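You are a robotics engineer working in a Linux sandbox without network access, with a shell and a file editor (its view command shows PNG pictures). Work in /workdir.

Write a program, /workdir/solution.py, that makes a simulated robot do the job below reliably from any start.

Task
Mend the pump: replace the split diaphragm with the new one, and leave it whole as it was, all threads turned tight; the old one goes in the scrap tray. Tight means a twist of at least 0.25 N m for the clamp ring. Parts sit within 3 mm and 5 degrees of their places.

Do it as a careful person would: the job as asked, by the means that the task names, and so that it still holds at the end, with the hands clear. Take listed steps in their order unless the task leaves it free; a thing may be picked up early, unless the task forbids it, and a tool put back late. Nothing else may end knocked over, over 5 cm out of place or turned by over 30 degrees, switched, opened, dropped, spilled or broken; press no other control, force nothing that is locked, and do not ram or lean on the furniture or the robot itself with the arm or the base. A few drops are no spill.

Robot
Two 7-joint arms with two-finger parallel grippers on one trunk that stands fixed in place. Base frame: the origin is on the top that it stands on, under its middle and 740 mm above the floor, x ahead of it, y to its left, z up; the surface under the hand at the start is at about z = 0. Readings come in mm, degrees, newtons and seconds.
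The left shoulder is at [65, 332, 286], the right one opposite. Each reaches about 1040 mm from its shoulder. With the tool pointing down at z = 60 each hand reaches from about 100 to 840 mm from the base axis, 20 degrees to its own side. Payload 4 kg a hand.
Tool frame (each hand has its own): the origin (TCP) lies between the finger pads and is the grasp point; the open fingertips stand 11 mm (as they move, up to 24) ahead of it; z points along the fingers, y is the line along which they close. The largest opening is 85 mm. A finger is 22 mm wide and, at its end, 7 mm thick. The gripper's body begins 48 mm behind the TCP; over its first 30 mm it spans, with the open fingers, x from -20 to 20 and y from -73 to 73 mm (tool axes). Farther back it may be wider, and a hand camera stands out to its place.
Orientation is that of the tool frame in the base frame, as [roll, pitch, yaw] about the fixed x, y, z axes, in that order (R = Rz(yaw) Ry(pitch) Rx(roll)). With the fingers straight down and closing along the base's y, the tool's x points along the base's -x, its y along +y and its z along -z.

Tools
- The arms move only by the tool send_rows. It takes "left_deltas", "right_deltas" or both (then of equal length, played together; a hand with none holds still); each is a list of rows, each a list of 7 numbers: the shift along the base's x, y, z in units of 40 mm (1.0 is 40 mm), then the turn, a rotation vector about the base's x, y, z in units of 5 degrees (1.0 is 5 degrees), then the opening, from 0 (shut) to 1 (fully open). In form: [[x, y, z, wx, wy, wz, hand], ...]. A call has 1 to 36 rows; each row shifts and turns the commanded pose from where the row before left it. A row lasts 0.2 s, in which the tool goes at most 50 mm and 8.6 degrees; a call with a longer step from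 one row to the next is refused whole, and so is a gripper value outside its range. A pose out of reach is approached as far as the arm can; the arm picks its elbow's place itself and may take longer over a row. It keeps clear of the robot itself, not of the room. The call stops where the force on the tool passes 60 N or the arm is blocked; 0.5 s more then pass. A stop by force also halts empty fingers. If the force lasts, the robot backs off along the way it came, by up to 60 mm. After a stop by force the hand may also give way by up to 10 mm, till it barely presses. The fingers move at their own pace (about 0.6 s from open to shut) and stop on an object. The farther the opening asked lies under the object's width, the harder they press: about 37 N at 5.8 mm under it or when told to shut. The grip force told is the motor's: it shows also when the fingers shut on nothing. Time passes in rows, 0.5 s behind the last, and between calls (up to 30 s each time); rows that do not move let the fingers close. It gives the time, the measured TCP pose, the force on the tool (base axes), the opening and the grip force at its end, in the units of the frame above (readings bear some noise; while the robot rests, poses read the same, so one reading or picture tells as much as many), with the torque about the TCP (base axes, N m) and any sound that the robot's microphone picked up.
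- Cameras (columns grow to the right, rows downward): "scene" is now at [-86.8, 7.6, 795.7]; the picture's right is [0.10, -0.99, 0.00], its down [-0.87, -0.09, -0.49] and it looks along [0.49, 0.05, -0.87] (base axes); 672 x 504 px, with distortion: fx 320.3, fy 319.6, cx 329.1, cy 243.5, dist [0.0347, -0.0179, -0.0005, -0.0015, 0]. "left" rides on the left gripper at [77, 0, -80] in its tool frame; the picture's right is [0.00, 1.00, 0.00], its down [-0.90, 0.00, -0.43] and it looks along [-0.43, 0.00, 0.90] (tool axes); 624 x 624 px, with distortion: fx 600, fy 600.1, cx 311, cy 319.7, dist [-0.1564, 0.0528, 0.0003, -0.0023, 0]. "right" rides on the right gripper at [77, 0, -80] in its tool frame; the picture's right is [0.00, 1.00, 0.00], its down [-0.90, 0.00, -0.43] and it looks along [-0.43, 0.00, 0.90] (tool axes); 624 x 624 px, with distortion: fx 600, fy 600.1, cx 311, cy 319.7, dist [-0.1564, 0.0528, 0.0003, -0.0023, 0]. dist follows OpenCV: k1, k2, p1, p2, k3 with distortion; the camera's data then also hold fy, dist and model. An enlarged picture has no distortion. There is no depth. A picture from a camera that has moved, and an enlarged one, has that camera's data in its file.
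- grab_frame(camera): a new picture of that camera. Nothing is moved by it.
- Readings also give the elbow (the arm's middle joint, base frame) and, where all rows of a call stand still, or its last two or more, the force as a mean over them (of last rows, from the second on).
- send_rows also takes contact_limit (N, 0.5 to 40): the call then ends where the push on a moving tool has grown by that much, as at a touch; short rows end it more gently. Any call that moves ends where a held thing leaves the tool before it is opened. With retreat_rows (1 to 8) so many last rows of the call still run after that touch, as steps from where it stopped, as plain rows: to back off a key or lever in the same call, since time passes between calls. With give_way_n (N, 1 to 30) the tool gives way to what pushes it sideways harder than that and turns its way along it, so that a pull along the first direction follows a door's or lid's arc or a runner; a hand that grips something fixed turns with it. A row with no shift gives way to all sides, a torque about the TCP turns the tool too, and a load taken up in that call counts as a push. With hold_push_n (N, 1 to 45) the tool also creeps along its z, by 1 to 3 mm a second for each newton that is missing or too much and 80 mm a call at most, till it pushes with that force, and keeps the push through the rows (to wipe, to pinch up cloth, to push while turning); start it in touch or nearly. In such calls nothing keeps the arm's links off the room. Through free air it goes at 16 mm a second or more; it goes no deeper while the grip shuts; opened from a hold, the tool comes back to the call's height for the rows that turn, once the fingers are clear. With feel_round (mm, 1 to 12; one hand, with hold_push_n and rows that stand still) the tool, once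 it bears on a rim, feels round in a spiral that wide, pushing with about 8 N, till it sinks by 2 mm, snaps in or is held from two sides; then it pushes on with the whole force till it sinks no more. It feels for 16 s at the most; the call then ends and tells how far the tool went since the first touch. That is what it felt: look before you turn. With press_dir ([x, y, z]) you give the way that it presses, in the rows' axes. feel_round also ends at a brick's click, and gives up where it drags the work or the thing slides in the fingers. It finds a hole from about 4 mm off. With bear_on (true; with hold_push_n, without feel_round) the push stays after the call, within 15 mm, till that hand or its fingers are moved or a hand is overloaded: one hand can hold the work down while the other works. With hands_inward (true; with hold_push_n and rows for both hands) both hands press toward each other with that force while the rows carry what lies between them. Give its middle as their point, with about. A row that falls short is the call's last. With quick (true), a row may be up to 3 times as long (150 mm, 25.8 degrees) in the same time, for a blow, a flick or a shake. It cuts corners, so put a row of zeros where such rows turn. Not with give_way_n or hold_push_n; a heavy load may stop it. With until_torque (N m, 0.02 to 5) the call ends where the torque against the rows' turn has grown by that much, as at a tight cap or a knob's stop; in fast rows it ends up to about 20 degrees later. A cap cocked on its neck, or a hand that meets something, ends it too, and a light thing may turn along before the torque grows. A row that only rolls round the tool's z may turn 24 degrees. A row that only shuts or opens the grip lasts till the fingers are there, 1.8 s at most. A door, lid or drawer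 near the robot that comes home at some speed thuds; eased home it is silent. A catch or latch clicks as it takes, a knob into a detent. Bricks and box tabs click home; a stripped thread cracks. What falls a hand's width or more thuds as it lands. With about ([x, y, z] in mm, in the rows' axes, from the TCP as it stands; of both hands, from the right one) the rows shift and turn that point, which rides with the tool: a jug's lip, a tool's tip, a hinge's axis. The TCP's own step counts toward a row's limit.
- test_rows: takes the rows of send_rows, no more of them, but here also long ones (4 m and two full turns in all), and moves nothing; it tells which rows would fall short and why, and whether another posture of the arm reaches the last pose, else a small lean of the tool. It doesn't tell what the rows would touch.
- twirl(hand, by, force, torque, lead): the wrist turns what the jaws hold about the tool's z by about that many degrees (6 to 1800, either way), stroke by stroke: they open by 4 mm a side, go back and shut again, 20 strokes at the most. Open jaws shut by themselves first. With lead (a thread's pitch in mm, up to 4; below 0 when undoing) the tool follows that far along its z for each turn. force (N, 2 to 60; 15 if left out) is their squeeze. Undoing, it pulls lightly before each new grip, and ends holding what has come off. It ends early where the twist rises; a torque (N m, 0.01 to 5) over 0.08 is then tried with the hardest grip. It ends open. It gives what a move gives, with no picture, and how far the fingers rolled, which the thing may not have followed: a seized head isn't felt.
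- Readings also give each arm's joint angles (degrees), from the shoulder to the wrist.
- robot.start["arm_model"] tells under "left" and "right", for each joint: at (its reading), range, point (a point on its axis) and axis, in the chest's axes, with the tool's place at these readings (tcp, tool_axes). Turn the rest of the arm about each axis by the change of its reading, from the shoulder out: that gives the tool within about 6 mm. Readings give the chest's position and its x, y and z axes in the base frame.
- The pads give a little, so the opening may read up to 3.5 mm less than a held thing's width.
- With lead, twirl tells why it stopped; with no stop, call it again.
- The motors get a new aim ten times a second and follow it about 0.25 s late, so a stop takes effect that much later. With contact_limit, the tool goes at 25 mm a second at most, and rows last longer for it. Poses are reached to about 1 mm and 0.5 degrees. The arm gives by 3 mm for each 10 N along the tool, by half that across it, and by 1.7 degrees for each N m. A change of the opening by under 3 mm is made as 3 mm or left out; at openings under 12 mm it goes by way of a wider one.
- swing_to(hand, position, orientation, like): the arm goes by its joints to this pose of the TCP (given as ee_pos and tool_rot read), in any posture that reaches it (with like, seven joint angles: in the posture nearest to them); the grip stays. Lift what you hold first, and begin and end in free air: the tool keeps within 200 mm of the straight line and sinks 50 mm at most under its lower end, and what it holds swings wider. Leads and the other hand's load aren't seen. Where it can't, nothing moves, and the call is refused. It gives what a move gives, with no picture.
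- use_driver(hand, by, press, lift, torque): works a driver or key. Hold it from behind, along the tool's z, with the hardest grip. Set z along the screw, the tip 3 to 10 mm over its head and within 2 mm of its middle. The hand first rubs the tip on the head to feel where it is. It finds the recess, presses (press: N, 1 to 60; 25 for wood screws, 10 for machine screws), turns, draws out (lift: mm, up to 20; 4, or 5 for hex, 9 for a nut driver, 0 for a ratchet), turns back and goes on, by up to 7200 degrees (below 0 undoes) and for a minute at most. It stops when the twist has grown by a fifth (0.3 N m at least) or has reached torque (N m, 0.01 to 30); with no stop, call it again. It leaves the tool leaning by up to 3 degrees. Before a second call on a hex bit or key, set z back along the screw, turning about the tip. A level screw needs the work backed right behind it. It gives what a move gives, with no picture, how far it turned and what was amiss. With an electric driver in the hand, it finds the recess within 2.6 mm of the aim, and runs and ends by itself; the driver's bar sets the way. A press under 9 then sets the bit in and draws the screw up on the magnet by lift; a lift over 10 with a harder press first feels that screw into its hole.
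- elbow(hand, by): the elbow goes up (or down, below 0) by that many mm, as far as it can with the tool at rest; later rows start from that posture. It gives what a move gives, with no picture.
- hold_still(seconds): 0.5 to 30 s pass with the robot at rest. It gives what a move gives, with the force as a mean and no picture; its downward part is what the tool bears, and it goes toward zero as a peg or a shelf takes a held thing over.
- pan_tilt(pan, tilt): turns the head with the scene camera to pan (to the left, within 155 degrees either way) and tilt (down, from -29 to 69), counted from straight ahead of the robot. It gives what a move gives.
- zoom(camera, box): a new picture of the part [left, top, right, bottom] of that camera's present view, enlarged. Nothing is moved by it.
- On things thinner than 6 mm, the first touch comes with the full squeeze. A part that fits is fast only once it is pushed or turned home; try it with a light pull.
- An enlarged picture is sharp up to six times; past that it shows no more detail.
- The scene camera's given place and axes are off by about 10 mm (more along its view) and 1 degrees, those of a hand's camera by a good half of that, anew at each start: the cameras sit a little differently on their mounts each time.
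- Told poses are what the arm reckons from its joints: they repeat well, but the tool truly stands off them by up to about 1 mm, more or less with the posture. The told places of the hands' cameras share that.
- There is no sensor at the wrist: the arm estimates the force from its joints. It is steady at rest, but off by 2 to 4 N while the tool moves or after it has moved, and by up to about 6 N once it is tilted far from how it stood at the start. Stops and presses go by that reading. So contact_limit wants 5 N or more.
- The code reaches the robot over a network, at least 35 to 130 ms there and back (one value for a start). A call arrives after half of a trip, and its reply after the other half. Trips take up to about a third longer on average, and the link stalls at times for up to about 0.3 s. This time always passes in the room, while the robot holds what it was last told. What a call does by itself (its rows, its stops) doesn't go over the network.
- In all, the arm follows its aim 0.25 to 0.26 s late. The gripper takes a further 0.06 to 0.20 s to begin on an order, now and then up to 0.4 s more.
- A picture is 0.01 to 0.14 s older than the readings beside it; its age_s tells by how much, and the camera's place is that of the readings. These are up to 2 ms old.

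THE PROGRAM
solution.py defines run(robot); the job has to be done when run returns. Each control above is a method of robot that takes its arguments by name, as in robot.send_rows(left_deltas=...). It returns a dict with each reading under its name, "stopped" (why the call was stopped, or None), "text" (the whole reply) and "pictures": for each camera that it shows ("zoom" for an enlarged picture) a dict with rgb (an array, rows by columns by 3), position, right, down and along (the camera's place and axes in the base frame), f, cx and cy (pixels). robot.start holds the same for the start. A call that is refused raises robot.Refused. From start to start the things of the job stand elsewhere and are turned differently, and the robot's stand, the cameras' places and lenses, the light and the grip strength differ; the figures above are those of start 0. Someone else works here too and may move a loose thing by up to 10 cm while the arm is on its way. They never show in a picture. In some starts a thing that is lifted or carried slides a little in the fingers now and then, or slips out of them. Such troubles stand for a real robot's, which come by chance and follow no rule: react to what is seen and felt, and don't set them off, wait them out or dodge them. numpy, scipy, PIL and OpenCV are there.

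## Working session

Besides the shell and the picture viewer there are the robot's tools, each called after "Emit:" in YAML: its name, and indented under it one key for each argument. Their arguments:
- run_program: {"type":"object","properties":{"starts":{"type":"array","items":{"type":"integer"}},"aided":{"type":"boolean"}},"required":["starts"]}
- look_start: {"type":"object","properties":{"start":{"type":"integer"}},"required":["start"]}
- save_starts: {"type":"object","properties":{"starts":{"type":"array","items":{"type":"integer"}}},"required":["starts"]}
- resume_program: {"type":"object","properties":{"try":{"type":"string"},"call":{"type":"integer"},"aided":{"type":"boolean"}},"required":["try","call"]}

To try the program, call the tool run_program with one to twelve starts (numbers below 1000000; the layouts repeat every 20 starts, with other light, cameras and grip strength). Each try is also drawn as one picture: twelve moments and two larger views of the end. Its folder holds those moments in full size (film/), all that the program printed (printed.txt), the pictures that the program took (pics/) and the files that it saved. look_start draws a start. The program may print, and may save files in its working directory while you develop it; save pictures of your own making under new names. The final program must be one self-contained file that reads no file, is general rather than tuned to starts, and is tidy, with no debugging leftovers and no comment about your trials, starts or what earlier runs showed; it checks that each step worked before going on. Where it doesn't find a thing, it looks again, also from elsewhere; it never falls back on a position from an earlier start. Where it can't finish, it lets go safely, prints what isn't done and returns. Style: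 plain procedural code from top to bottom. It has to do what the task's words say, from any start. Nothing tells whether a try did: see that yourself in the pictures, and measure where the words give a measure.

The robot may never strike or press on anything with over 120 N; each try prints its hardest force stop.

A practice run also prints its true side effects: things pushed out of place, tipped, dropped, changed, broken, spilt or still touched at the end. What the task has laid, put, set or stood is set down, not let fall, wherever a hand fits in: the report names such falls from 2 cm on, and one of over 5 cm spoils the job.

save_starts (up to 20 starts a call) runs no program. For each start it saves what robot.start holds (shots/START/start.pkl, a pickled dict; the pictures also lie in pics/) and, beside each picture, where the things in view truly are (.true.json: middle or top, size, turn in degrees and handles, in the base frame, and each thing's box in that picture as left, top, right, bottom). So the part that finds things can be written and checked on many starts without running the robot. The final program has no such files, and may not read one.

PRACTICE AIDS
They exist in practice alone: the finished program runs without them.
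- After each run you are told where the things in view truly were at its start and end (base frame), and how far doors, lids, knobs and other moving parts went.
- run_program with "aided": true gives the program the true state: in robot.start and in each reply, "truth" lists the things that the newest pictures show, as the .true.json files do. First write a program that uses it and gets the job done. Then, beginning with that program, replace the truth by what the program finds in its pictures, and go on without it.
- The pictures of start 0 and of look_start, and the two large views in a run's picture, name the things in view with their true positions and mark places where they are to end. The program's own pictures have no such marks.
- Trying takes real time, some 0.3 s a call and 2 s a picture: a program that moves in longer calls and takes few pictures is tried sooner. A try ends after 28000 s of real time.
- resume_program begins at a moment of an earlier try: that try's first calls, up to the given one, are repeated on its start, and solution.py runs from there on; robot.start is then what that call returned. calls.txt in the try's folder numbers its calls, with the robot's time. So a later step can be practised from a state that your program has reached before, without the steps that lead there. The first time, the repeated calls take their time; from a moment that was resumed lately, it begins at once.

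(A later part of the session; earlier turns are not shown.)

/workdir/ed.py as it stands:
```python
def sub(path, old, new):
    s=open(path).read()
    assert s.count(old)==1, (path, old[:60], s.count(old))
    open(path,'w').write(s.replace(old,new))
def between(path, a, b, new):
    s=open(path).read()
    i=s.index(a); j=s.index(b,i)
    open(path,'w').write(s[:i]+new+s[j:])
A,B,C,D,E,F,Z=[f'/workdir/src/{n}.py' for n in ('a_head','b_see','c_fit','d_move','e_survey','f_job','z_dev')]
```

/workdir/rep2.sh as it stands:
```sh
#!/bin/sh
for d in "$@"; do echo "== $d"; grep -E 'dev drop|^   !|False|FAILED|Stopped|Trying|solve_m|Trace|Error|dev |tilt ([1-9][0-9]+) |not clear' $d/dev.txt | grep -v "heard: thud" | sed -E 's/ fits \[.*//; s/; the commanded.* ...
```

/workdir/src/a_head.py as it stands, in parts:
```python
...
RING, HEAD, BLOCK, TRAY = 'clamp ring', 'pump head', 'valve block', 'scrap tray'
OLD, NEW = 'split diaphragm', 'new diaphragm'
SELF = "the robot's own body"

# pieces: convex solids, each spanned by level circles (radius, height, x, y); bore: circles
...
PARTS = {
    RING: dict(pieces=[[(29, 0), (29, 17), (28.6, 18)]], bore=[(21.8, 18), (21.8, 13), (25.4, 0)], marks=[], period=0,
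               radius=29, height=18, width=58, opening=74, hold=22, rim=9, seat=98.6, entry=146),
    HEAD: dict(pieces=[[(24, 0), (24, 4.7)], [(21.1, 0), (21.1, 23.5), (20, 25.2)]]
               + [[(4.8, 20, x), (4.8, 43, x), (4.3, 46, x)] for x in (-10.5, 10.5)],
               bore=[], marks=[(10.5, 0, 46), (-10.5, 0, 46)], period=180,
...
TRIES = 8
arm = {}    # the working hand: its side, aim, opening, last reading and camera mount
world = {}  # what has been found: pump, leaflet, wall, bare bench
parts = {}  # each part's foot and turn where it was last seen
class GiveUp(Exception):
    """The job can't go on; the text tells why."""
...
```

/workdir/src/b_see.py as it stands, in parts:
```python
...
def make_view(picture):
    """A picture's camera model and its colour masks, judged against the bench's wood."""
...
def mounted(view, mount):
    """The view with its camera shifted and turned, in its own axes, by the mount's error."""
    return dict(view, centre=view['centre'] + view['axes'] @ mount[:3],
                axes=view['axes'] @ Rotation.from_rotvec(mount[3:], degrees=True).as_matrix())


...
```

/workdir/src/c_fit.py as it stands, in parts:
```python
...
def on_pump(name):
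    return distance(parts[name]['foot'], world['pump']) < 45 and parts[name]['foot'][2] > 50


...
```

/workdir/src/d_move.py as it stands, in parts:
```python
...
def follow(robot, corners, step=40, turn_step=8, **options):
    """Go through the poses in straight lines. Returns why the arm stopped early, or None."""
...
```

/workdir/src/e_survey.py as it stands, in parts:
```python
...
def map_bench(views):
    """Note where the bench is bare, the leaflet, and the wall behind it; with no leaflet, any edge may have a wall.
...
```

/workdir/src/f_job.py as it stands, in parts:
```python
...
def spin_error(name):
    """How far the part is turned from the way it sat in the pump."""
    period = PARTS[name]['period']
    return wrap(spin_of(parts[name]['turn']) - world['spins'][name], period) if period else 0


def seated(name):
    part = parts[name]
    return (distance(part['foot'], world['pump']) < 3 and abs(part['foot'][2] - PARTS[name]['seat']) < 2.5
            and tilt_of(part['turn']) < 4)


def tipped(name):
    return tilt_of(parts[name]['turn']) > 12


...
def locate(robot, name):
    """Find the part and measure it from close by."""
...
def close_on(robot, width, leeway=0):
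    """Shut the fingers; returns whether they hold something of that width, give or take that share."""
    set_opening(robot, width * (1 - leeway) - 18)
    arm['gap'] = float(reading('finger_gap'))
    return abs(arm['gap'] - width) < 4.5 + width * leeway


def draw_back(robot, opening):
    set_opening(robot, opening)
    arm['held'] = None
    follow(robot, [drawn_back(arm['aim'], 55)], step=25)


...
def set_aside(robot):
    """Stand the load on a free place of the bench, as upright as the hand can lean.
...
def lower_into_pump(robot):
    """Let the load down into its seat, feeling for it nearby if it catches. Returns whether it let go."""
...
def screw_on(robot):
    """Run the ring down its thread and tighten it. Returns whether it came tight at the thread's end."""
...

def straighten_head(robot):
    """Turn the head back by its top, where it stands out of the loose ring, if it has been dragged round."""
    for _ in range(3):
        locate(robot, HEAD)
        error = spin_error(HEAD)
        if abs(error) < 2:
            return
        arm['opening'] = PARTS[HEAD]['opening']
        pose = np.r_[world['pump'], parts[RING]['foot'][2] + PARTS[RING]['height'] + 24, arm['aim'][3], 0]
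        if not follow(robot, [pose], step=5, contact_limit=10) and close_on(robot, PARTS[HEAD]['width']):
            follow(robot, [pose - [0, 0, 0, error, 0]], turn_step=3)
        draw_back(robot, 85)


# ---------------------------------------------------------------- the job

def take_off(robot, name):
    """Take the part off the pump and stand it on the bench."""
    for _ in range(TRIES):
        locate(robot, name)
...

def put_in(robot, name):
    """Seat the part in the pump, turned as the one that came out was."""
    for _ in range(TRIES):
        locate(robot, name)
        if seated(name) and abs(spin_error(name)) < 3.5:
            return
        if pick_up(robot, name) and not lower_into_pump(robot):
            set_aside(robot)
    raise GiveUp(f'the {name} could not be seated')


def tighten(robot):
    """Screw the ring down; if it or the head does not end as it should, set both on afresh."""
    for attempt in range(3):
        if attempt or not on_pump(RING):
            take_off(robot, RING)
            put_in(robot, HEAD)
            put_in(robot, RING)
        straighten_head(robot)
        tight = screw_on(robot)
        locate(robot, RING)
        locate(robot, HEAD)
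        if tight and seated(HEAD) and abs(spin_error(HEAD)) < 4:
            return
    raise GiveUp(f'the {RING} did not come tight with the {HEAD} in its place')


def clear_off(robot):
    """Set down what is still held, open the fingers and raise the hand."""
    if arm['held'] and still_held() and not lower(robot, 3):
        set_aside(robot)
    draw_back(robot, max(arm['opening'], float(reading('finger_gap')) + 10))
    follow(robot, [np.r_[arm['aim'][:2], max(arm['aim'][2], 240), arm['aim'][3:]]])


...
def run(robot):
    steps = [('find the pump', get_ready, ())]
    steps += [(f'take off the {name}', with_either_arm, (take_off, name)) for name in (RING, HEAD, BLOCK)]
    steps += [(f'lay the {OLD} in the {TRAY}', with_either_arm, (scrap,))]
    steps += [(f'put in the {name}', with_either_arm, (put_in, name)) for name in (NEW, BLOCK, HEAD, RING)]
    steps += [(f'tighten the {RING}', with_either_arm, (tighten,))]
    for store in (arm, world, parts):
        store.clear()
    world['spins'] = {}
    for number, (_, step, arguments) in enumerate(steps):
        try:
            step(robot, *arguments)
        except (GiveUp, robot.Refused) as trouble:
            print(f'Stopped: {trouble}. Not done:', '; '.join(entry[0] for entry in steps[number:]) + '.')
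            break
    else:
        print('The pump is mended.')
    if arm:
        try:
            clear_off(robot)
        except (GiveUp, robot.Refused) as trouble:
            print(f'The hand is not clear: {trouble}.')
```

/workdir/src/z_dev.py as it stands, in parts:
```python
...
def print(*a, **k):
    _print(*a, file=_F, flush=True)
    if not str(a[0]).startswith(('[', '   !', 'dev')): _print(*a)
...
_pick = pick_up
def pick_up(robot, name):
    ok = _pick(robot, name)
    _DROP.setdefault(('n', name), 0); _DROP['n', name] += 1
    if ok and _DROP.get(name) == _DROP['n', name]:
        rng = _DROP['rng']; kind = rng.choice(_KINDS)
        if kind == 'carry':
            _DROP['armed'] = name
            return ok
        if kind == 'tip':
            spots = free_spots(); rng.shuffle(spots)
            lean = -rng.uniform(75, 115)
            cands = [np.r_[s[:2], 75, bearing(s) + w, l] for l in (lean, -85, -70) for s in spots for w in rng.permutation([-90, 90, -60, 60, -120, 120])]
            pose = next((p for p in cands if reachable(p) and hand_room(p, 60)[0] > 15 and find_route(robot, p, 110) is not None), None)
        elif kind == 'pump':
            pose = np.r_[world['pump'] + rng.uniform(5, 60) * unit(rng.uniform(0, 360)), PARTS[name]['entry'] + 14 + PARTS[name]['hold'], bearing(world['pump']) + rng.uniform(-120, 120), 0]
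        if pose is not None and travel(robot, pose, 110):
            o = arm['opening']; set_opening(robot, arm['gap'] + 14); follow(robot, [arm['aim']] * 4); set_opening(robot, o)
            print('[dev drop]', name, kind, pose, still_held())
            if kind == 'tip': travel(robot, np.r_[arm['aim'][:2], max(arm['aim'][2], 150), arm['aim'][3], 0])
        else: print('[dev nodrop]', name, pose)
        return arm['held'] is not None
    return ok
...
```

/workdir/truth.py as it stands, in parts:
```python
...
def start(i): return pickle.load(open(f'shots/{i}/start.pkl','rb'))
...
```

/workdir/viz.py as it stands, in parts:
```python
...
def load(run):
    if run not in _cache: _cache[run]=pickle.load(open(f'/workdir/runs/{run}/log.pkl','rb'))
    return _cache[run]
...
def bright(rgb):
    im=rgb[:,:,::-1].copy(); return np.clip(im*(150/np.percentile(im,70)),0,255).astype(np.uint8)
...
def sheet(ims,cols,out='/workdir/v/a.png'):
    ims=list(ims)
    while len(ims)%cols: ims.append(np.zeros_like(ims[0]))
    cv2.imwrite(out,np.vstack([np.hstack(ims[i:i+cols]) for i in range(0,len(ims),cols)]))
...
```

Emit:
run_program:
  starts: [412,413,414,415,416,417,418,419,420,421,422,423]
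  aided: true

```text
start 412: the program ran to its end; ended at 488 s after 297 calls; force stops 0; side effects: none; picture: runs/030_start412/film.png
truly, at the start (base frame, mm): new diaphragm middle [216.0, -127.0, 10.0], turned 44.0 degrees; pump head middle [220.0, 0.0, 123.0], turned -90.0 degrees; clamp ring middle [220.0, 0.0, 101.0], turned -90.0 degrees; scrap tray inside top [250.0, 270.0, 4.0], turned -90.0 degrees; pump leaflet middle [494.0, -37.0, 133.0], turned -93.0 degrees; scrap tray middle [250.0, 270.0, 13.0], turned -90.0 degrees
truly, at the end (base frame, mm): pump head middle [220.0, 0.0, 123.0], turned -90.0 degrees; clamp ring middle [220.0, 0.0, 101.0], turned -14.0 degrees; split diaphragm middle [250.0, 271.0, 14.0], turned -77.0 degrees; scrap tray inside top [250.0, 270.0, 4.0], turned -90.0 degrees; pump leaflet middle [494.0, -37.0, 133.0], turned -93.0 degrees; scrap tray middle [250.0, 270.0, 13.0], turned -90.0 degrees
The pump is mended.
calls 297 pics 34 clock 488.3 real 702

start 413: the program ran to its end; ended at 569 s after 389 calls; force stops 0; side effects: none; picture: runs/030_start413/film.png
truly, at the start (base frame, mm): new diaphragm middle [370.0, -355.0, 10.0], turned 75.0 degrees; pump head middle [368.0, -198.0, 123.0], turned -45.0 degrees; clamp ring middle [368.0, -198.0, 101.0], turned -45.0 degrees; scrap tray inside top [198.0, 14.0, 4.0], turned -45.0 degrees; pump leaflet middle [534.0, -135.0, 133.0], turned -45.0 degrees
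truly, at the end (base frame, mm): pump head middle [368.0, -198.0, 123.0], turned -44.0 degrees; clamp ring middle [368.0, -198.0, 101.0], turned 72.0 degrees; split diaphragm middle [189.0, 6.0, 14.0], turned -50.0 degrees; scrap tray inside top [198.0, 14.0, 4.0], turned -45.0 degrees; pump leaflet middle [534.0, -135.0, 133.0], turned -45.0 degrees; scrap tray middle [198.0, 14.0, 13.0], turned -45.0 degrees
The pump is mended.
calls 389 pics 36 clock 568.9 real 811

start 414: the program ran to its end; ended at 792 s after 524 calls; force stops 0; side effects: none; picture: runs/030_start414/film.png
truly, at the start (base frame, mm): new diaphragm middle [350.0, -284.0, 10.0], turned 42.0 degrees; pump head middle [270.0, -150.0, 123.0], turned -90.0 degrees; clamp ring middle [270.0, -150.0, 101.0], turned -90.0 degrees; scrap tray inside top [300.0, 120.0, 4.0], turned -90.0 degrees; pump leaflet middle [530.0, -26.0, 133.0], turned -96.0 degrees; scrap tray middle [300.0, 120.0, 13.0], turned -90.0 degrees
truly, at the end (base frame, mm): 
Trying again: the clamp ring was not between the fingers.
Trying again: the clamp ring was not between the fingers.
Stopped: the clamp ring was not between the fingers. Not done: tighten the clamp ring.
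calls 524 pics 78 clock 791.7 real 923

start 415: the program ran to its end; ended at 450 s after 269 calls; force stops 0; side effects: none; picture: runs/030_start415/film.png
truly, at the start (base frame, mm): new diaphragm middle [266.0, -322.0, 10.0], turned 105.0 degrees; pump head middle [368.0, -269.0, 123.0], turned -45.0 degrees; clamp ring middle [368.0, -269.0, 101.0], turned -45.0 degrees; scrap tray inside top [198.0, -57.0, 4.0], turned -45.0 degrees; pump leaflet middle [535.0, -168.0, 133.0], turned -58.0 degrees; scrap tray middle [198.0, -57.0, 13.0], turned -45.0 degrees
truly, at the end (base frame, mm): pump head middle [368.0, -269.0, 123.0], turned -45.0 degrees; clamp ring middle [368.0, -269.0, 101.0], turned 68.0 degrees; split diaphragm middle [199.0, -56.0, 14.0], turned 4.0 degrees; scrap tray inside top [198.0, -57.0, 4.0], turned -45.0 degrees; pump leaflet middle [535.0, -168.0, 133.0], turned -58.0 degrees; scrap tray middle [198.0, -57.0, 13.0], turned -45.0 degrees
The pump is mended.
calls 269 pics 31 clock 450.2 real 632

start 416: the program ran to its end; ended at 453 s after 284 calls; force stops 0; side effects: none; picture: runs/030_start416/film.png
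truly, at the start (base frame, mm): new diaphragm middle [430.0, -425.0, 10.0], turned -30.0 degrees; pump head middle [438.0, -269.0, 123.0], turned -45.0 degrees; clamp ring middle [438.0, -269.0, 101.0], turned -45.0 degrees; scrap tray inside top [269.0, -57.0, 4.0], turned -45.0 degrees; pump leaflet middle [574.0, -53.0, 133.0], turned -43.0 degrees; scrap tray middle [269.0, -57.0, 13.0], turned -45.0 degrees
truly, at the end (base frame, mm): pump head middle [439.0, -269.0, 123.0], turned -45.0 degrees; clamp ring middle [438.0, -269.0, 101.0], turned 62.0 degrees; split diaphragm middle [269.0, -57.0, 14.0], turned -7.0 degrees; scrap tray inside top [269.0, -57.0, 4.0], turned -45.0 degrees; pump leaflet middle [574.0, -53.0, 133.0], turned -43.0 degrees; scrap tray middle [269.0, -57.0, 13.0], turned -45.0 degrees
The pump is mended.
calls 284 pics 31 clock 453.0 real 706

start 417: the program ran to its end; ended at 448 s after 277 calls; force stops 0; side effects: none; picture: runs/030_start417/film.png
truly, at the start (base frame, mm): new diaphragm middle [274.0, -25.0, 10.0], turned 134.0 degrees; pump head middle [270.0, -150.0, 123.0], turned -90.0 degrees; clamp ring middle [270.0, -150.0, 101.0], turned -90.0 degrees; scrap tray inside top [300.0, 120.0, 4.0], turned -90.0 degrees; pump leaflet middle [544.0, -43.0, 133.0], turned -89.0 degrees; scrap tray middle [300.0, 120.0, 13.0], turned -90.0 degrees
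truly, at the end (base frame, mm): pump head middle [270.0, -150.0, 123.0], turned -90.0 degrees; clamp ring middle [270.0, -150.0, 101.0], turned 18.0 degrees; split diaphragm middle [302.0, 120.0, 14.0], turned -72.0 degrees; scrap tray inside top [300.0, 120.0, 4.0], turned -90.0 degrees; pump leaflet middle [544.0, -43.0, 133.0], turned -89.0 degrees; scrap tray middle [300.0, 120.0, 13.0], turned -90.0 degrees
The pump is mended.
calls 277 pics 32 clock 447.6 real 622

start 418: the program ran to its end; ended at 458 s after 291 calls; force stops 0; side effects: none; picture: runs/030_start418/film.png
truly, at the start (base frame, mm): new diaphragm middle [421.0, -221.0, 10.0], turned 50.0 degrees; pump head middle [332.0, -163.0, 123.0], turned -45.0 degrees; clamp ring middle [332.0, -163.0, 101.0], turned -45.0 degrees; scrap tray inside top [163.0, 49.0, 4.0], turned -45.0 degrees; pump leaflet middle [552.0, -65.0, 133.0], turned -49.0 degrees
truly, at the end (base frame, mm): new diaphragm middle [332.0, -162.0, 98.0], turned 82.0 degrees; pump head middle [332.0, -163.0, 123.0], turned -45.0 degrees; clamp ring middle [332.0, -163.0, 101.0], turned 72.0 degrees; split diaphragm middle [163.0, 50.0, 14.0], turned 1.0 degrees; scrap tray inside top [163.0, 50.0, 4.0], turned -45.0 degrees; pump leaflet middle [552.0, -65.0, 133.0], turned -49.0 degrees; scrap tray middle [163.0, 50.0, 13.0], turned -45.0 degrees
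The pump is mended.
calls 291 pics 32 clock 458.1 real 686

start 419: the program ran to its end; ended at 443 s after 273 calls; force stops 0; side effects: none; picture: runs/030_start419/film.png
truly, at the start (base frame, mm): new diaphragm middle [336.0, -155.0, 10.0], turned -42.0 degrees; pump head middle [220.0, -100.0, 123.0], turned -90.0 degrees; clamp ring middle [220.0, -100.0, 101.0], turned -90.0 degrees; scrap tray inside top [250.0, 170.0, 4.0], turned -90.0 degrees; pump leaflet middle [500.0, 17.0, 133.0], turned -92.0 degrees; scrap tray middle [250.0, 170.0, 13.0], turned -90.0 degrees
truly, at the end (base frame, mm): new diaphragm middle [220.0, -99.0, 98.0], turned -23.0 degrees; pump head middle [220.0, -99.0, 123.0], turned -90.0 degrees; clamp ring middle [220.0, -100.0, 101.0], turned -27.0 degrees; split diaphragm middle [250.0, 170.0, 14.0], turned -80.0 degrees; scrap tray inside top [250.0, 170.0, 4.0], turned -90.0 degrees; pump leaflet middle [500.0, 17.0, 133.0], turned -92.0 degrees; scrap tray middle [250.0, 170.0, 13.0], turned -90.0 degrees; fuse block middle [275.0, 738.0, 9.0], turned -90.0 degrees
The pump is mended.
calls 273 pics 32 clock 443.4 real 612

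start 420: the program ran to its end; ended at 455 s after 275 calls; force stops 0; side effects: none; picture: runs/030_start420/film.png
truly, at the start (base frame, mm): new diaphragm middle [320.0, -156.0, 10.0], turned -177.0 degrees; pump head middle [320.0, 100.0, 123.0], turned -90.0 degrees; clamp ring middle [320.0, 100.0, 101.0], turned -90.0 degrees; scrap tray inside top [350.0, 370.0, 4.0], turned -90.0 degrees; pump leaflet middle [517.0, 11.0, 133.0], turned -106.0 degrees; scrap tray middle [350.0, 370.0, 13.0], turned -90.0 degrees
truly, at the end (base frame, mm): pump head middle [320.0, 100.0, 123.0], turned -90.0 degrees; clamp ring middle [320.0, 100.0, 101.0], turned 30.0 degrees; split diaphragm middle [348.0, 370.0, 14.0], turned -83.0 degrees; scrap tray inside top [350.0, 370.0, 4.0], turned -90.0 degrees; pump leaflet middle [517.0, 11.0, 133.0], turned -106.0 degrees; scrap tray middle [350.0, 370.0, 13.0], turned -90.0 degrees
The pump is mended.
calls 275 pics 32 clock 454.7 real 637

start 421: the program ran to its end; ended at 849 s after 1702 calls; force stops 0; side effects: none; picture: runs/030_start421/film.png
truly, at the start (base frame, mm): new diaphragm middle [537.0, -424.0, 10.0], turned 16.0 degrees; pump head middle [403.0, -233.0, 123.0], turned -45.0 degrees; clamp ring middle [403.0, -233.0, 101.0], turned -45.0 degrees; scrap tray inside top [233.0, -21.0, 4.0], turned -45.0 degrees; pump leaflet middle [500.0, -30.0, 133.0], turned -40.0 degrees; scrap tray middle [233.0, -21.0, 13.0], turned -45.0 degrees
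truly, at the end (base frame, mm): valve block middle [404.0, -233.0, 104.0], turned -45.0 degrees; pump head middle [129.0, -301.0, 21.0], turned -168.0 degrees; clamp ring middle [361.0, -380.0, 9.0], turned 48.0 degrees; split diaphragm middle [233.0, -20.0, 14.0], turned -44.0 degrees; scrap tray inside top [233.0, -20.0, 4.0], turned -46.0 degrees; scrap tray middle [233.0, -20.0, 13.0], turned -46.0 degrees; pump leaflet middle [500.0, -30.0, 133.0], turned -40.0 degrees
Trying again: the pump head is out of reach.
Trying again: the pump head was not found.
Stopped: the pump head is out of reach. Not done: put in the pump head; put in the clamp ring; tighten the clamp ring.
calls 1702 pics 100 clock 848.9 real 1502

start 422: the program ran to its end; ended at 466 s after 269 calls; force stops 0; side effects: none; picture: runs/030_start422/film.png
truly, at the start (base frame, mm): new diaphragm middle [488.0, -369.0, 10.0], turned -27.0 degrees; pump head middle [332.0, -233.0, 123.0], turned -45.0 degrees; clamp ring middle [332.0, -233.0, 101.0], turned -45.0 degrees; scrap tray inside top [163.0, -21.0, 4.0], turned -45.0 degrees; pump leaflet middle [558.0, -123.0, 133.0], turned -43.0 degrees
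truly, at the end (base frame, mm): pump head middle [333.0, -234.0, 123.0], turned -43.0 degrees; clamp ring middle [332.0, -233.0, 101.0], turned 74.0 degrees; split diaphragm middle [163.0, -21.0, 14.0], turned -32.0 degrees; scrap tray inside top [163.0, -21.0, 4.0], turned -45.0 degrees; pump leaflet middle [558.0, -123.0, 133.0], turned -43.0 degrees; scrap tray middle [163.0, -21.0, 13.0], turned -45.0 degrees
The pump is mended.
calls 269 pics 32 clock 466.3 real 654

start 423: the program ran to its end; ended at 467 s after 296 calls; force stops 0; side effects: none; picture: runs/030_start423/film.png
truly, at the start (base frame, mm): new diaphragm middle [142.0, -170.0, 10.0], turned 120.0 degrees; pump head middle [270.0, -150.0, 123.0], turned -90.0 degrees; clamp ring middle [270.0, -150.0, 101.0], turned -90.0 degrees; scrap tray inside top [300.0, 120.0, 4.0], turned -90.0 degrees; pump leaflet middle [500.0, -229.0, 133.0], turned -98.0 degrees; scrap tray middle [300.0, 120.0, 13.0], turned -90.0 degrees
truly, at the end (base frame, mm): pump head middle [270.0, -150.0, 123.0], turned -88.0 degrees; clamp ring middle [270.0, -150.0, 101.0], turned 5.0 degrees; split diaphragm middle [301.0, 121.0, 14.0], turned -72.0 degrees; scrap tray inside top [300.0, 120.0, 4.0], turned -90.0 degrees; pump leaflet middle [500.0, -229.0, 133.0], turned -98.0 degrees; scrap tray middle [300.0, 120.0, 13.0], turned -90.0 degrees
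The pump is mended.
calls 296 pics 33 clock 466.8 real 668
```

```bash
cd /workdir; sh rep2.sh runs/030_start41[2356789] runs/030_start42[023] | grep -v solve_mount; echo; echo ==== 414; sed -n '/locate pump head.*100\./,$p' runs/030_start414/dev.txt | tail -n +14 | cut -c1-175 | sed -E 's/ +/ /g' | tail -n 62
```

```text
== runs/030_start412
== runs/030_start413
== runs/030_start415
== runs/030_start416
== runs/030_start417
== runs/030_start418
== runs/030_start419
== runs/030_start420
== runs/030_start422
== runs/030_start423

==== 414
[199|25] lower valve block True foot [ 0.1 0. 91.8] F [0.3 0.6 0.3] at [0.2 0. ]
[206|26] locate valve block [ 268.8 -150.5 92. ] tilt 0 fit 1.00 m1.0 | err [-1.2 -1.5 -0.5] spin -0.3 T tilt 0 z 92.0 yaw -90.0
[210|27] locate pump head [340. -20.5 0. ] tilt 0 fit 0.99 m1.0 | err [-1. -0.5 0. ] spin -0.4 T tilt 0 z 0.0 yaw -71.0
[214|27] grasp pump head True aim [340. -20.5 29. 18.6 0. ] gap 42.4 20.7
[218|28] check_load pump head True [ 0.9 -0.1 29.2] tilt 0.4 fits [(1.0, 1.0, 0.4), (1.0, 1.0, 0.6)] [ 0.3 -0.1 0.9] | err [-0.9 0. 0.2] spin -0.5 T tilt 0 z 129.0 yaw -90
[220|28] lower pump head True foot [ 0.9 0.2 100.4] F [-0.2 0.7 1.6] at [0.7 0.3]
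[227|29] locate pump head [ 269.4 -150.4 100. ] tilt 0 fit 1.00 m1.0 | err [-0.6 -0.4 0. ] spin -0.3 T tilt 0 z 100.0 yaw -90.0
[231|30] locate clamp ring [229.8 -0.6 0. ] tilt 0 fit 1.00 m0.0 | err [-1.2 -1.6 0. ] spin 0.0 T tilt 0 z 0.0 yaw 49.0
[235|30] grasp clamp ring True aim [229.8 -0.6 22. 63.9 0. ] gap 57.2 20.5
[239|31] check_load clamp ring True [-0.1 0.3 21.7] tilt 1.1 fits [(1.0, 0.0, 1.1), (1.0, 0.0, 1.3)] [0.1 0.1 0.2] | err [-1.2 -0.6 -0.3] spin 0.0 T tilt 0 z 159.0 yaw 27.0
[241|31] lower clamp ring True foot [-0.2 -0. 98.1] F [-0.4 -0.8 -1.5] at [-0.3 -0.1]
 ! 242 send_rows ['heard: thud']
[264|36] look_from_all_sides clamp ring True fits [(0.68, 0.0, 12), (0.68, 0.0, 12), (1.0, 0.0, 172), (1.0, 0.0, 172), (1.0, 0.0, 172), (1.0, 0.0, 172)]
[264|36] locate clamp ring [ 349.2 -121.4 22.8] tilt 172 fit 1.00 m0.0 | err [-1.2 -0.3 0.9] spin 0.0 T tilt 172 z -1.0 yaw -155.0
[270|36] grasp clamp ring True aim [ 351.4 -115.4 29.2 59.1 32. ] gap 58.0 21.3
[276|36] lower clamp ring True foot [-107.8 281.3 29. ] F [ 1.1 -0.3 2.1] at [0.1 0.1]
[278|36] set_down True pose [154.1 132.4 36. -12.8 -60. ] j [ 101. 67.2 -20.7 76.7 59.2 95.6 -157.8] model [ 108.2 66. 0. 81.9 -49.1 79.2 -152.4]
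[299|41] look_from_all_sides clamp ring True fits [(0.35, 0.0, 15), (0.41, 0.0, 42), (1.0, 0.0, 90), (1.0, 0.0, 90), (0.47, 0.0, 137), (0.37, 0.0, 160)]
[299|41] locate clamp ring [160.2 123. 29.8] tilt 90 fit 1.00 m0.0 | err [-0.8 -0.9 0.8] spin 0.0 T tilt 90 z -12.0 yaw 84.0
[305|41] grasp clamp ring True aim [172.8 121.7 42.3 -5.9 16. ] gap 58.0 21.5
[310|41] lower clamp ring True foot [-100.6 281. 7.3] F [1.6 0.7 1.9] at [0.4 0.2]
[312|41] set_down True pose [159.1 132.4 22.6 -12.8 -60. ] j [ 101.2 68.4 -19.3 76.5 59.3 94.1 -158.1] model [ 107.7 67.5 0. 81.7 -49.7 78.2 -153.2]
[317|42] locate clamp ring [168.7 128.2 0. ] tilt 0 fit 1.00 m0.0 | err [-1.3 -0.8 0. ] spin 0.0 T tilt 0 z 0.0 yaw 34.0
[323|42] grasp clamp ring True aim [168.7 128.2 22. 73.8 0. ] gap 57.6 20.2
[327|43] check_load clamp ring True [-0.2 0.1 21.7] tilt 0.9 fits [(1.0, 0.0, 0.9), (1.0, 0.0, 1.1)] [0.1 0.2 0.3] | err [-1.4 -1.4 -0.5] spin 0.0 T tilt 0 z 160.0 yaw 2.0
[329|43] lower clamp ring True foot [-0.1 -0.3 98.2] F [1.5 0.9 1.7] at [-0.1 -0.4]
[336|44] locate clamp ring [ 268.9 -150.4 98.6] tilt 0 fit 0.88 m0.0 | err [-1.1 -0.4 0.6] spin 0.0 T tilt 0 z 98.0 yaw 2.0
[352|48] look_from_all_sides pump head False fits [(0.0, 0.5, 31), (0.0, 0.8, 43), (0.0, 0.0, 81), (0.0, 0.5, 139), (0.0, 0.5, 140), (0.0, 0.5, 150)]
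[352|48] look_closely pump head FAILED
[365|52] look_closely pump head FAILED
[374|55] locate pump head [383.8 -30.6 0. ] tilt 0 fit 0.97 m1.0 | err [-1.2 -0.6 0. ] spin 0.4 T tilt 0 z 0.0 yaw 174.0
[381|56] locate pump head [384. -30.8 0. ] tilt 0 fit 0.99 m1.0 | err [-1. -0.8 0. ] spin 0.4 T tilt 0 z 0.0 yaw 174.0
[383|56] close_on False 42 gap 30.4 0.7
[389|57] locate pump head [383.9 -30.9 0. ] tilt 0 fit 0.97 m1.0
[391|57] close_on False 42 gap 24.0 0.0
[399|57] close_on False 58 gap 41.2 1.7
Trying again: the clamp ring was not between the fingers.
[405|57] untwist_arm right [ 269.1 -150. 330. 161.9 -0.2] j [ 38.3 -4.3 -1.7 106.4 -0.4 77.9 122. ]
[407|57] park right [ 255.9 -522.9 390. 75.2 0. ] j [ 4.4 -8.9 41.2 97.3 6.1 89.5 111.3]
[407|57] untwist_arm left [256.3 522.9 390.4 -90.2 -0.1] j [-12.6 -7. 27.9 96.9 3.1 89.3 130.5]
[429|64] solve_mount n=7 bolts=[4, 3, 4, 3, 3, 3, 5] [ 4.2 2.44 5.76 -0.18 -0.1 -0.11 270.51 -150.9 90.09] err 0.07 truth [385.0, -30.0, 23.0] 174.0
[433|65] locate pump head [385.2 -31. 0. ] tilt 0 fit 1.00 m1.0
[435|65] close_on False 42 gap 24.4 0.0
[441|66] locate pump head [384.8 -31.2 0. ] tilt 0 fit 1.00 m1.0
[443|66] close_on False 42 gap 24.4 0.0
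[449|67] locate pump head [384.8 -31. 0. ] tilt 0 fit 1.00 m1.0
[451|67] close_on False 42 gap 24.4 0.1
[459|67] close_on False 58 gap 40.0 0.3
Trying again: the clamp ring was not between the fingers.
[465|67] untwist_arm left [ 270.6 -150.9 330.4 53. 0.2] j [ 66.5 30. 0.9 61.9 -0.7 88.1 -118.8]
[468|67] park left [255.9 522.9 390. 164.9 0. ] j [ 16.1 -11. 49.5 97.4 8.5 90. -132.2]
[470|67] untwist_arm right [ 255.5 -523.5 389.3 74.9 0.2] j [-41.5 -5.7 3.1 96.8 0.3 88.6 119.4]
[491|74] solve_mount n=7 bolts=[4, 3, 3, 3, 4, 3, 3] [ 2.52 -2.99 -0.17 -0.37 -0.14 0.09 269.13 -150.57 89.75] err 0.11 truth [385.0, -30.0, 23.0] 174.0
[495|75] locate pump head [383.7 -30.5 0. ] tilt 0 fit 0.99 m1.0
[497|75] close_on False 42 gap 24.0 0.1
[503|76] locate pump head [383.9 -30.5 0. ] tilt 0 fit 0.98 m1.0
[505|76] close_on False 42 gap 24.4 0.0
[511|77] locate pump head [383.8 -30.5 0. ] tilt 0 fit 0.98 m1.0
[513|77] close_on False 42 gap 24.0 0.0
[521|77] close_on False 58 gap 40.4 0.1
Stopped: the clamp ring was not between the fingers. Not done: tighten the clamp ring.
calls 524 pics 78 clock 791.7 real 923
```

```bash
cd /workdir; sed -n '236,248p' runs/030_start414/calls.txt; cat > t15.py <<'E'
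from viz import *
L=load('030_start414')
ims=[]
for i in (29,31,32,33,44,45):
    im=cv2.resize(bright(cv2.imdecode(L[i]['png'],1)),(420,420)); cv2.putText(im,f"{i} call {L[i]['call']}",(4,14),0,0.5,(0,0,255),1); ims.append(im)
    print(i,[(t['name'],t['centre'],t['tilt']) for t in L[i]['truth'] if 'centre' in t and 'leaf' not in t['name'] and 'tray' not in t['name']])
sheet(ims,3)
E
python3 t15.py
```

```text
236 331.6 s send_rows
237 331.6 s test_rows
238 335.7 s send_rows
239 335.8 s grab_frame
240 337.1 s send_rows
241 343.5 s send_rows
242 344.6 s send_rows
243 345.8 s send_rows
244 347.1 s send_rows
245 347.2 s test_rows
246 347.3 s test_rows
247 352.0 s send_rows
248 352.1 s grab_frame
29 [('new diaphragm', [270.0, -150.0, 98.0], 0), ('pump head', [270.0, -150.0, 123.0], 0), ('clamp ring', [231.0, 1.0, 9.0], 0), ('fuse block', [325.0, 688.0, 9.0], 0)]
31 [('new diaphragm', [270.0, -150.0, 98.0], 0), ('pump head', [270.0, -150.0, 123.0], 0), ('clamp ring', [270.0, -149.0, 169.0], 0), ('fuse block', [325.0, 688.0, 9.0], 0)]
32 [('new diaphragm', [269.0, -150.0, 98.0], 0), ('valve block', [270.0, -150.0, 104.0], 0), ('pump head', [385.0, -30.0, 23.0], 0), ('clamp ring', [349.0, -121.0, 13.0], 172), ('split diaphragm', [301.0, 120.0, 14.0], 0), ('fuse block', [325.0, 688.0, 9.0], 0)]
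33 [('new diaphragm', [269.0, -150.0, 98.0], 0), ('pump head', [385.0, -30.0, 23.0], 0), ('clamp ring', [349.0, -121.0, 13.0], 172), ('fuse block', [325.0, 688.0, 9.0], 0)]
44 [('new diaphragm', [269.0, -150.0, 98.0], 0), ('valve block', [270.0, -150.0, 104.0], 0), ('pump head', [385.0, -30.0, 23.0], 0), ('clamp ring', [270.0, -150.0, 107.0], 0), ('split diaphragm', [301.0, 120.0, 14.0], 0), ('fuse block', [325.0, 688.0, 9.0], 0)]
45 [('new diaphragm', [269.0, -150.0, 98.0], 0), ('valve block', [270.0, -150.0, 104.0], 0), ('pump head', [385.0, -30.0, 23.0], 0), ('clamp ring', [270.0, -150.0, 107.0], 0), ('fuse block', [325.0, 688.0, 9.0], 0)]
```

View /workdir/v/a.png

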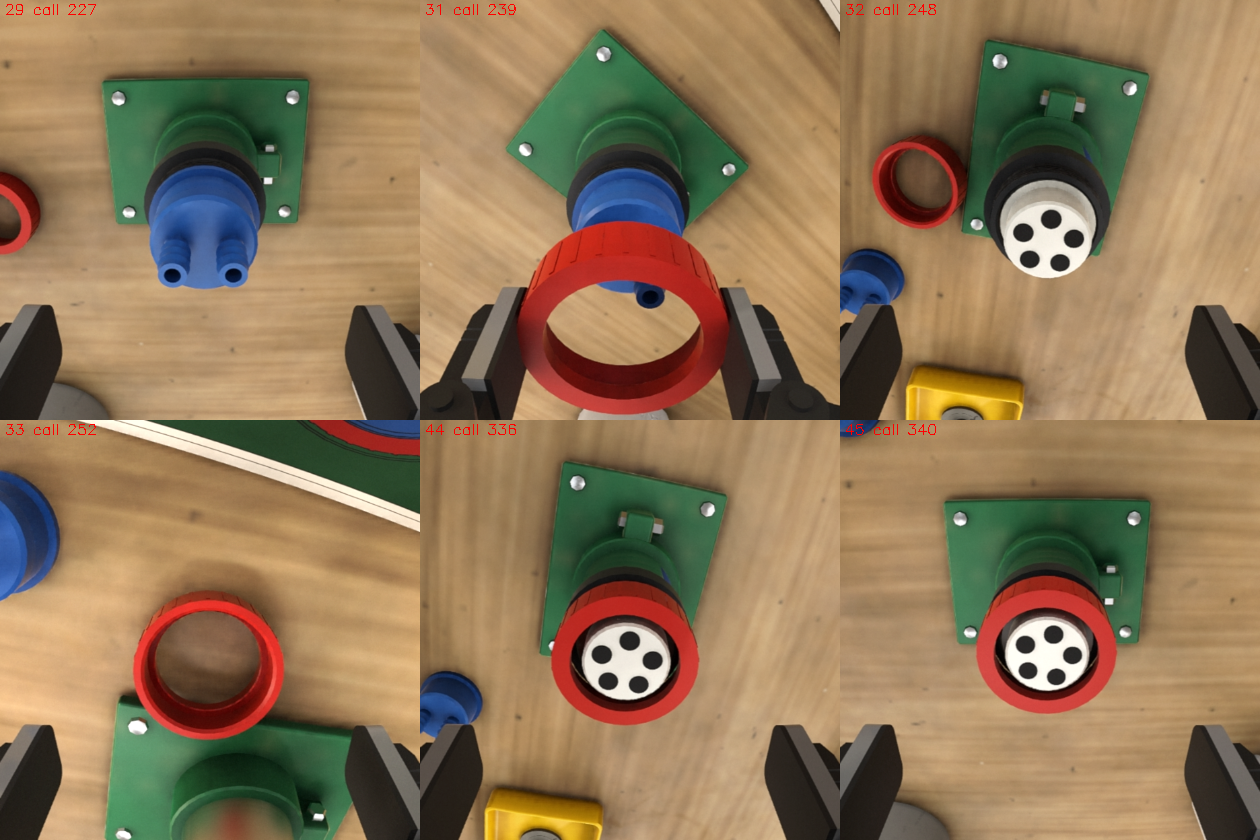

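```bash
cd /workdir; grep -v turn_ring runs/030_start421/dev.txt | grep -v '^\[test\]' | sed -E 's/ +/ /g; s/ fits \[.*//; s/ j \[.*//; s/; the commanded.*//' | cut -c1-170 | sed -n '8,75p'; grep -c '^\[test\]' runs/030_start421/dev.txt; grep '^\[test\]' runs/030_start421/dev.txt | sed -E 's/[0-9.]+//g' | sort | uniq -c
```

```text
[68|7] set_down True pose [ 360.3 -380.7 21.9 110.8 -0. ]
[73|8] locate clamp ring [ 360.4 -380.4 0. ] tilt 0 fit 1.00 m0.0 | err [-0.6 -0.4 0. ] spin 0.0 T tilt 0 z 0.0 yaw 48.0
[77|9] locate pump head [ 403.3 -233.8 100. ] tilt 0 fit 1.00 m1.0 | err [ 0.3 -0.8 0. ] spin -0.1 T tilt 0 z 100.0 yaw -45.0
[81|9] grasp pump head True aim [ 403.3 -233.8 129. 44.9 0. ] gap 42.5 25.7
[86|9] lower pump head True foot [-93.4 93.8 0. ] F [-0.3 0.6 0.9] at [ 0. -0.3]
[88|9] set_down True pose [ 310. -139.9 28.8 68.1 0.3]
[93|10] locate pump head [ 310.4 -140.4 0. ] tilt 0 fit 1.00 m1.0 | err [ 0.4 -0.4 0. ] spin -0.2 T tilt 0 z 0.0 yaw -22.0
[97|11] locate valve block [ 402.9 -234.2 92. ] tilt 0 fit 1.00 m1.0 | err [-0.1 -1.2 -0.5] spin -0.2 T tilt 0 z 92.0 yaw -45.0
[101|11] grasp valve block True aim [ 402.9 -234.2 125.5 20.8 0. ] gap 34.7 25.5
[106|11] lower valve block True foot [126.7 -75.8 -0.4] F [-0.5 -1.7 0.9] at [0.1 0.3]
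[108|11] set_down True pose [ 530.5 -310. 33.1 2.7 0.1]
[113|12] locate valve block [ 530.4 -310. 0. ] tilt 0 fit 0.88 m1.0 | err [-0.6 -1. -0.5] spin -0.4 T tilt 0 z 0.0 yaw -65.0
[117|13] locate split diaphragm [ 403.4 -234. 88. ] tilt 0 fit -1.00 m-1.0 | err [ 0.4 -0. 0. ] spin 0.0 T tilt 0 z 88.0 yaw -45.0
[121|13] grasp split diaphragm True aim [ 403.4 -234. 120. 14.9 0. ] gap 10.1 26.0
[126|14] locate scrap tray [234.1 -21.2 0. ] tilt 0 fit 0.81 m0.0 | err [ 1.1 -0.2 0. ] spin -0.1 T tilt 0 z 0.0 yaw -45.0
[130|14] lower split diaphragm True foot [-169.4 213. 4. ] F [-0.4 -0.7 1.6] at [0. 0.2]
[132|14] set_down True pose [234. -21.2 36.3 16.4 0.2]
[137|15] locate split diaphragm [233.8 -22. 4. ] tilt 0 fit 1.00 m0.0 | err [-0.2 -1. -0. ] spin 0.0 T tilt 0 z 4.0 yaw -44.0
[145|17] locate new diaphragm [ 536.1 -424.4 0. ] tilt 0 fit 1.00 m0.0 | err [-0.9 -0.4 0. ] spin 0.0 T tilt 0 z 0.0 yaw 16.0
[149|17] grasp new diaphragm True aim [ 536.1 -424.4 32. -9.9 0. ] gap 10.1 25.8
[153|18] check_load new diaphragm True [-0.1 0.4 32.4] tilt 0.2
[155|18] lower new diaphragm True foot [ 0.6 0.2 97.8] F [-0.7 -1.7 1.3] at [0.7 0.3]
[158|18] lower new diaphragm True foot [ 0.4 -0.2 97.6] F [ 0.6 -0.4 1.1] at [-0.5 -0.1]
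[161|18] lower new diaphragm True foot [ 0.8 1.1 97.9] F [ 0. -0.9 0.8] at [0.4 0.3]
[164|18] lower new diaphragm True foot [-0.7 1. 96.3] F [-0.9 1.5 1.4] at [-0.1 0.2]
[167|18] lower new diaphragm True foot [-0.5 -0.1 90. ] F [-1.2 -0.1 0.6] at [0.6 0. ]
[174|19] locate new diaphragm [ 403.3 -233.7 88. ] tilt 0 fit 1.00 m0.0 | err [-0.7 -0.7 -0. ] spin 0.0 T tilt 0 z 88.0 yaw 41.0
[178|20] locate valve block [ 530.9 -309.9 0. ] tilt 0 fit 0.91 m1.0 | err [-0.1 -0.9 -0.5] spin -0.4 T tilt 0 z 0.0 yaw -65.0
[182|20] grasp valve block True aim [ 530.9 -309.9 33.5 0.6 0. ] gap 34.7 26.3
[186|21] check_load valve block True [-0.9 0.2 33.8] tilt 0.4
[188|21] lower valve block True foot [-0.2 0.6 91.8] F [-0.4 0.2 1.3] at [0. 0.8]
[195|22] locate valve block [ 403.2 -233.7 92. ] tilt 0 fit 1.00 m1.0 | err [-0.8 -0.7 -0.5] spin 0.2 T tilt 0 z 92.0 yaw -45.0
[199|23] locate pump head [ 310. -140.6 0. ] tilt 0 fit 1.00 m1.0 | err [ 0. -0.6 0. ] spin -0.3 T tilt 0 z 0.0 yaw -22.0
[203|23] grasp pump head True aim [ 310. -140.6 29. 67.7 0. ] gap 42.5 25.6
 !stop 206 stopped in row 13 (right hand): the held thing left the tool
[206|23] travel False [ 403.7 -233.5 157.7 45.2 0.3] from [ 393.7 -223.7 172.7 47.4 0.3]
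[227|28] look_from_all_sides pump head False
[227|28] look_closely pump head FAILED
[235|30] look_closely pump head FAILED
[255|35] look_from_all_sides pump head True
[255|35] locate pump head [ 135.9 -322.2 27.3] tilt 102 fit 0.87 m0.0 | err [0.5 0.4 1.6] spin -19.9 T tilt 98 z -16.0 yaw -168.0
Trying again: the pump head is out of reach.
[261|35] untwist_arm right [ 275.6 -227.4 329.6 11.4 0.2]
[263|35] park right [ 255.9 -522.9 390. -60. 0. ]
[263|35] untwist_arm left [ 309.2 217.7 390.1 -160.3 -0.2]
[284|42] solve_mount n=7 bolts=[4, 3, 3, 3, 4, 3, 3] [ 0.88 0.73 -4.69 0.28 -0.02 -0.52 404.08 -232.89 135.07] err 0.09 truth [129.0, -301.0, 21.0] -168.0
[357|42] look_closely pump head FAILED
[484|44] look_closely pump head FAILED
[500|48] look_closely pump head FAILED
[619|49] look_closely pump head FAILED
[685|52] look_closely pump head FAILED
[1019|58] look_closely pump head FAILED
Trying again: the pump head was not found.
[1111|65] untwist_arm left [560. -72. 305. 50.8 0. ]
[1113|65] park left [286.2 177.1 390. 55. 0. ]
[1115|65] untwist_arm right [ 255.4 -523.2 390.1 -60.2 -0.1]
[1136|72] solve_mount n=7 bolts=[4, 4, 5, 4, 3, 3, 3] [ -2.57 2.25 11.09 0.11 -0.91 0.08 403.34 -234. 134.97] err 0.10 truth [129.0, -301.0, 21.0] -168.0
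[1261|73] look_closely pump head FAILED
[1473|78] look_from_all_sides pump head False
[1473|78] look_closely pump head FAILED
[1630|82] look_closely pump head FAILED
[1664|89] look_from_all_sides pump head False
[1664|89] look_closely pump head FAILED
[1678|93] look_closely pump head FAILED
[1699|99] look_from_all_sides pump head True
[1699|99] locate pump head [ 135.5 -323.7 27.1] tilt 103 fit 0.83 m0.0 | err [-0.1 -1.3 1.1] spin -20.0 T tilt 98 z -16.0 yaw -168.0
Stopped: the pump head is out of reach. Not done: put in the pump head; put in the clamp ring; tighten the clamp ring.
calls 1702 pics 100 clock 848.9 real 1502
1195
    124 [test] (row : joint  at its end ( is at the shoulder); short by  mm and  degrees; another posture
     70 [test] (row : joint  at its end ( is at the shoulder); short by  mm and  degrees; another posture 
      2 [test] (row : joint  at its end ( is at the shoulder); short by  mm and  degrees; no clear postu
    173 [test] (row : joint  at its end ( is at the shoulder); short by  mm and  degrees; no clear postur
     71 [test] (row : joint  at its end ( is at the shoulder); short by  mm and  degrees; no clear posture
      2 [test] (row : the arm would meet the other arm; short by  mm and  degrees; another posture of the 
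     35 [test] (row : the arm would meet the other arm; short by  mm and  degrees; another posture of the a
      2 [test] (row : the arm would meet the other arm; short by  mm and  degrees; another posture of the ar
     20 [test] (row : the arm would meet the other arm; short by  mm and  degrees; no clear posture reach
     63 [test] (row : the arm would meet the other arm; short by  mm and  degrees; no clear posture reache
     42 [test] (row : the arm would meet the other arm; short by  mm and  degrees; no clear posture reaches
      2 [test] (row : the arm would meet the other arm; short by  mm and  degrees; no clear posture reaches 
      2 [test] (row : the arm would meet the robot's body; short by  mm and  degrees; another posture of 
     64 [test] (row : the arm would meet the robot's body; short by  mm and  degrees; another posture of t
     68 [test] (row : the arm would meet the robot's body; short by  mm and  degrees; another posture of th
     93 [test] (row : the arm would meet the robot's body; short by  mm and  degrees; another posture of the
      1 [test] (row : the arm would meet the robot's body; short by  mm and  degrees; no clear posture re
    111 [test] (row : the arm would meet the robot's body; short by  mm and  degrees; no clear posture rea
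    115 [test] (row : the arm would meet the robot's body; short by  mm and  degrees; no clear posture reac
    135 [test] (row : the arm would meet the robot's body; short by  mm and  degrees; no clear posture reach
```

```bash
cd /workdir; cat > p1.py <<'E'
from ed import *
sub(A,"""SELF = "the robot's own body"
""","""UNDER = {BLOCK: NEW, HEAD: BLOCK, RING: HEAD}
SELF = "the robot's own body"
""")
sub(F,"""def pick_up(robot, name):
    if not grasp""","""def pick_up(robot, name):
    world['last seated'] = None
    if not grasp""")
between(F,"def put_in(robot, name):","def clear_off(robot):",'''def put_in(robot, name):
    """Seat the part in the pump, turned as the one that came out was.

    After a mishap, what belongs under it is checked again first.
    """
    for _ in range(TRIES):
        locate(robot, name)
        if seated(name) and abs(spin_error(name)) < 3.5:
            world['last seated'] = name
            return
        if name in UNDER and world['last seated'] != UNDER[name] and not on_pump(name) and not tipped(name):
            put_in(robot, UNDER[name])
            locate(robot, name)
        if pick_up(robot, name) and not lower_into_pump(robot):
            set_aside(robot)
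    raise GiveUp(f'the {name} could not be seated')


def tighten(robot):
    """Screw the ring down; if it or the head does not end as it should, set both on afresh."""
    for attempt in range(3):
        if attempt or not on_pump(RING):
            take_off(robot, RING)
            put_in(robot, RING)
        tight = straighten_head(robot) and screw_on(robot)
        locate(robot, RING)
        locate(robot, HEAD)
        if tight and on_pump(RING) and seated(HEAD) and abs(spin_error(HEAD)) < 4:
            return
    raise GiveUp(f'the {RING} did not come tight with the {HEAD} in its place')


''')
between(F,"def straighten_head(robot):","# ---------------------------------------------------------------- the job",'''def straighten_head(robot):
    """Turn the head back by its top, where it stands out of the loose ring, if it has been dragged round.

    Returns whether the head is seated.
    """
    for _ in range(3):
        locate(robot, HEAD)
        error = spin_error(HEAD)
        if abs(error) < 2 or not seated(HEAD):
            break
        arm['opening'] = PARTS[HEAD]['opening']
        pose = np.r_[world['pump'], parts[RING]['foot'][2] + PARTS[RING]['height'] + 24, arm['aim'][3], 0]
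        if not follow(robot, [pose], step=5, contact_limit=10) and close_on(robot, PARTS[HEAD]['width']):
            follow(robot, [pose - [0, 0, 0, error, 0]], turn_step=3)
        draw_back(robot, 85)
    return seated(HEAD)


''')
sub(F,"""    world['spins'] = {}
""","""    world.update({'spins': {}, 'last seated': None})
""")
E
python3 p1.py
cat > mkres.py <<'E'
# usage: mkres.py run idx first_step  -> src/y_res.py (state as of log entry idx)
from viz import *
import base64
run,idx,first=sys.argv[1],int(sys.argv[2]),sys.argv[3]
L=load(run); e=L[idx]; s=run.split('start')[1]
st=pickle.load(open(f'shots/{s}/start.pkl','rb'))
views=[make_view(st['pictures'][c]) for c in ('scene','left','right')]+[mounted(make_view(dict(x['pic'],rgb=cv2.imdecode(x['png'],1))),L[8]['arm']['mount']) for x in L[:7] if 'measure_pump' in x['stack']]
world.update(e['world']); map_bench(views); world.setdefault('last seated',None)
blob=base64.b64encode(pickle.dumps((dict(world),e['parts'],e['arm']))).decode()
open('src/y_res.py','w').write(f'''
import pickle as _p, base64 as _b
def _restore(robot):
    w, p, a = _p.loads(_b.b64decode({blob!r}))
    world.update(w); parts.update(p); arm.update(a); arm['reply'] = robot.hold_still(seconds=0.5)
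get_ready = _restore
_wea = with_either_arm; _ON = []
def with_either_arm(robot, step, *a):
    if ' '.join([step.__name__, *a]) == {first!r}: _ON.append(1)
    if _ON: return _wea(robot, step, *a)
''')
print(e['call'], e['arm']['aim'], {k:(v['foot'],v.get('lost')) for k,v in e['parts'].items()})
E
python3 - <<'E'
import pickle
st=pickle.load(open('/workdir/shots/0/start.pkl','rb'))
m=st['arm_model']['right']
print([j['range'] for j in m['joints']] if 'joints' in m else m)
E
```

```text
{'at': [44.72, 20.64, -1.47, 82.14, 0.44, 77.21, 133.87], 'range': [[-175.0, 175.0], [-126.0, 126.0], [-175.0, 175.0], [2.0, 145.0], [-175.0, 175.0], [-117.0, 117.0], [-175.0, 175.0]], 'point': [[60.0, -330.0, -128.3], [63.8, -333.8, 0.0], [121.0, -286.2, 196.9], [169.1, -229.5, 393.8], [305.1, -78.4, 347.8], [376.5, -3.7, 324.3], [376.2, -3.4, 156.9]], 'axis': [[0.0, 0.0, 1.0], [-0.7037, 0.7105, 0.0], [-0.2505, -0.2481, -0.9358], [-0.7205, 0.6934, 0.009], [-0.6748, -0.7041, 0.2212], [-0.7217, 0.6922, 0.0015], [0.001, -0.0011, 1.0]], 'slides': [False, False, False, False, False, False, False], 'tcp': [376.1, -3.2, 14.8], 'tool_axes': [[-1.0, -0.0012, 0.001], [-0.0012, 1.0, 0.0011], [-0.001, 0.0011, -1.0]]}
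```

Emit:
save_starts:
  starts: [421,414]

```text
shots/421: start.pkl, pics/000_scene.true.json, pics/000_right.true.json, pics/000_left.true.json
shots/414: start.pkl, pics/000_scene.true.json, pics/000_right.true.json, pics/000_left.true.json
```

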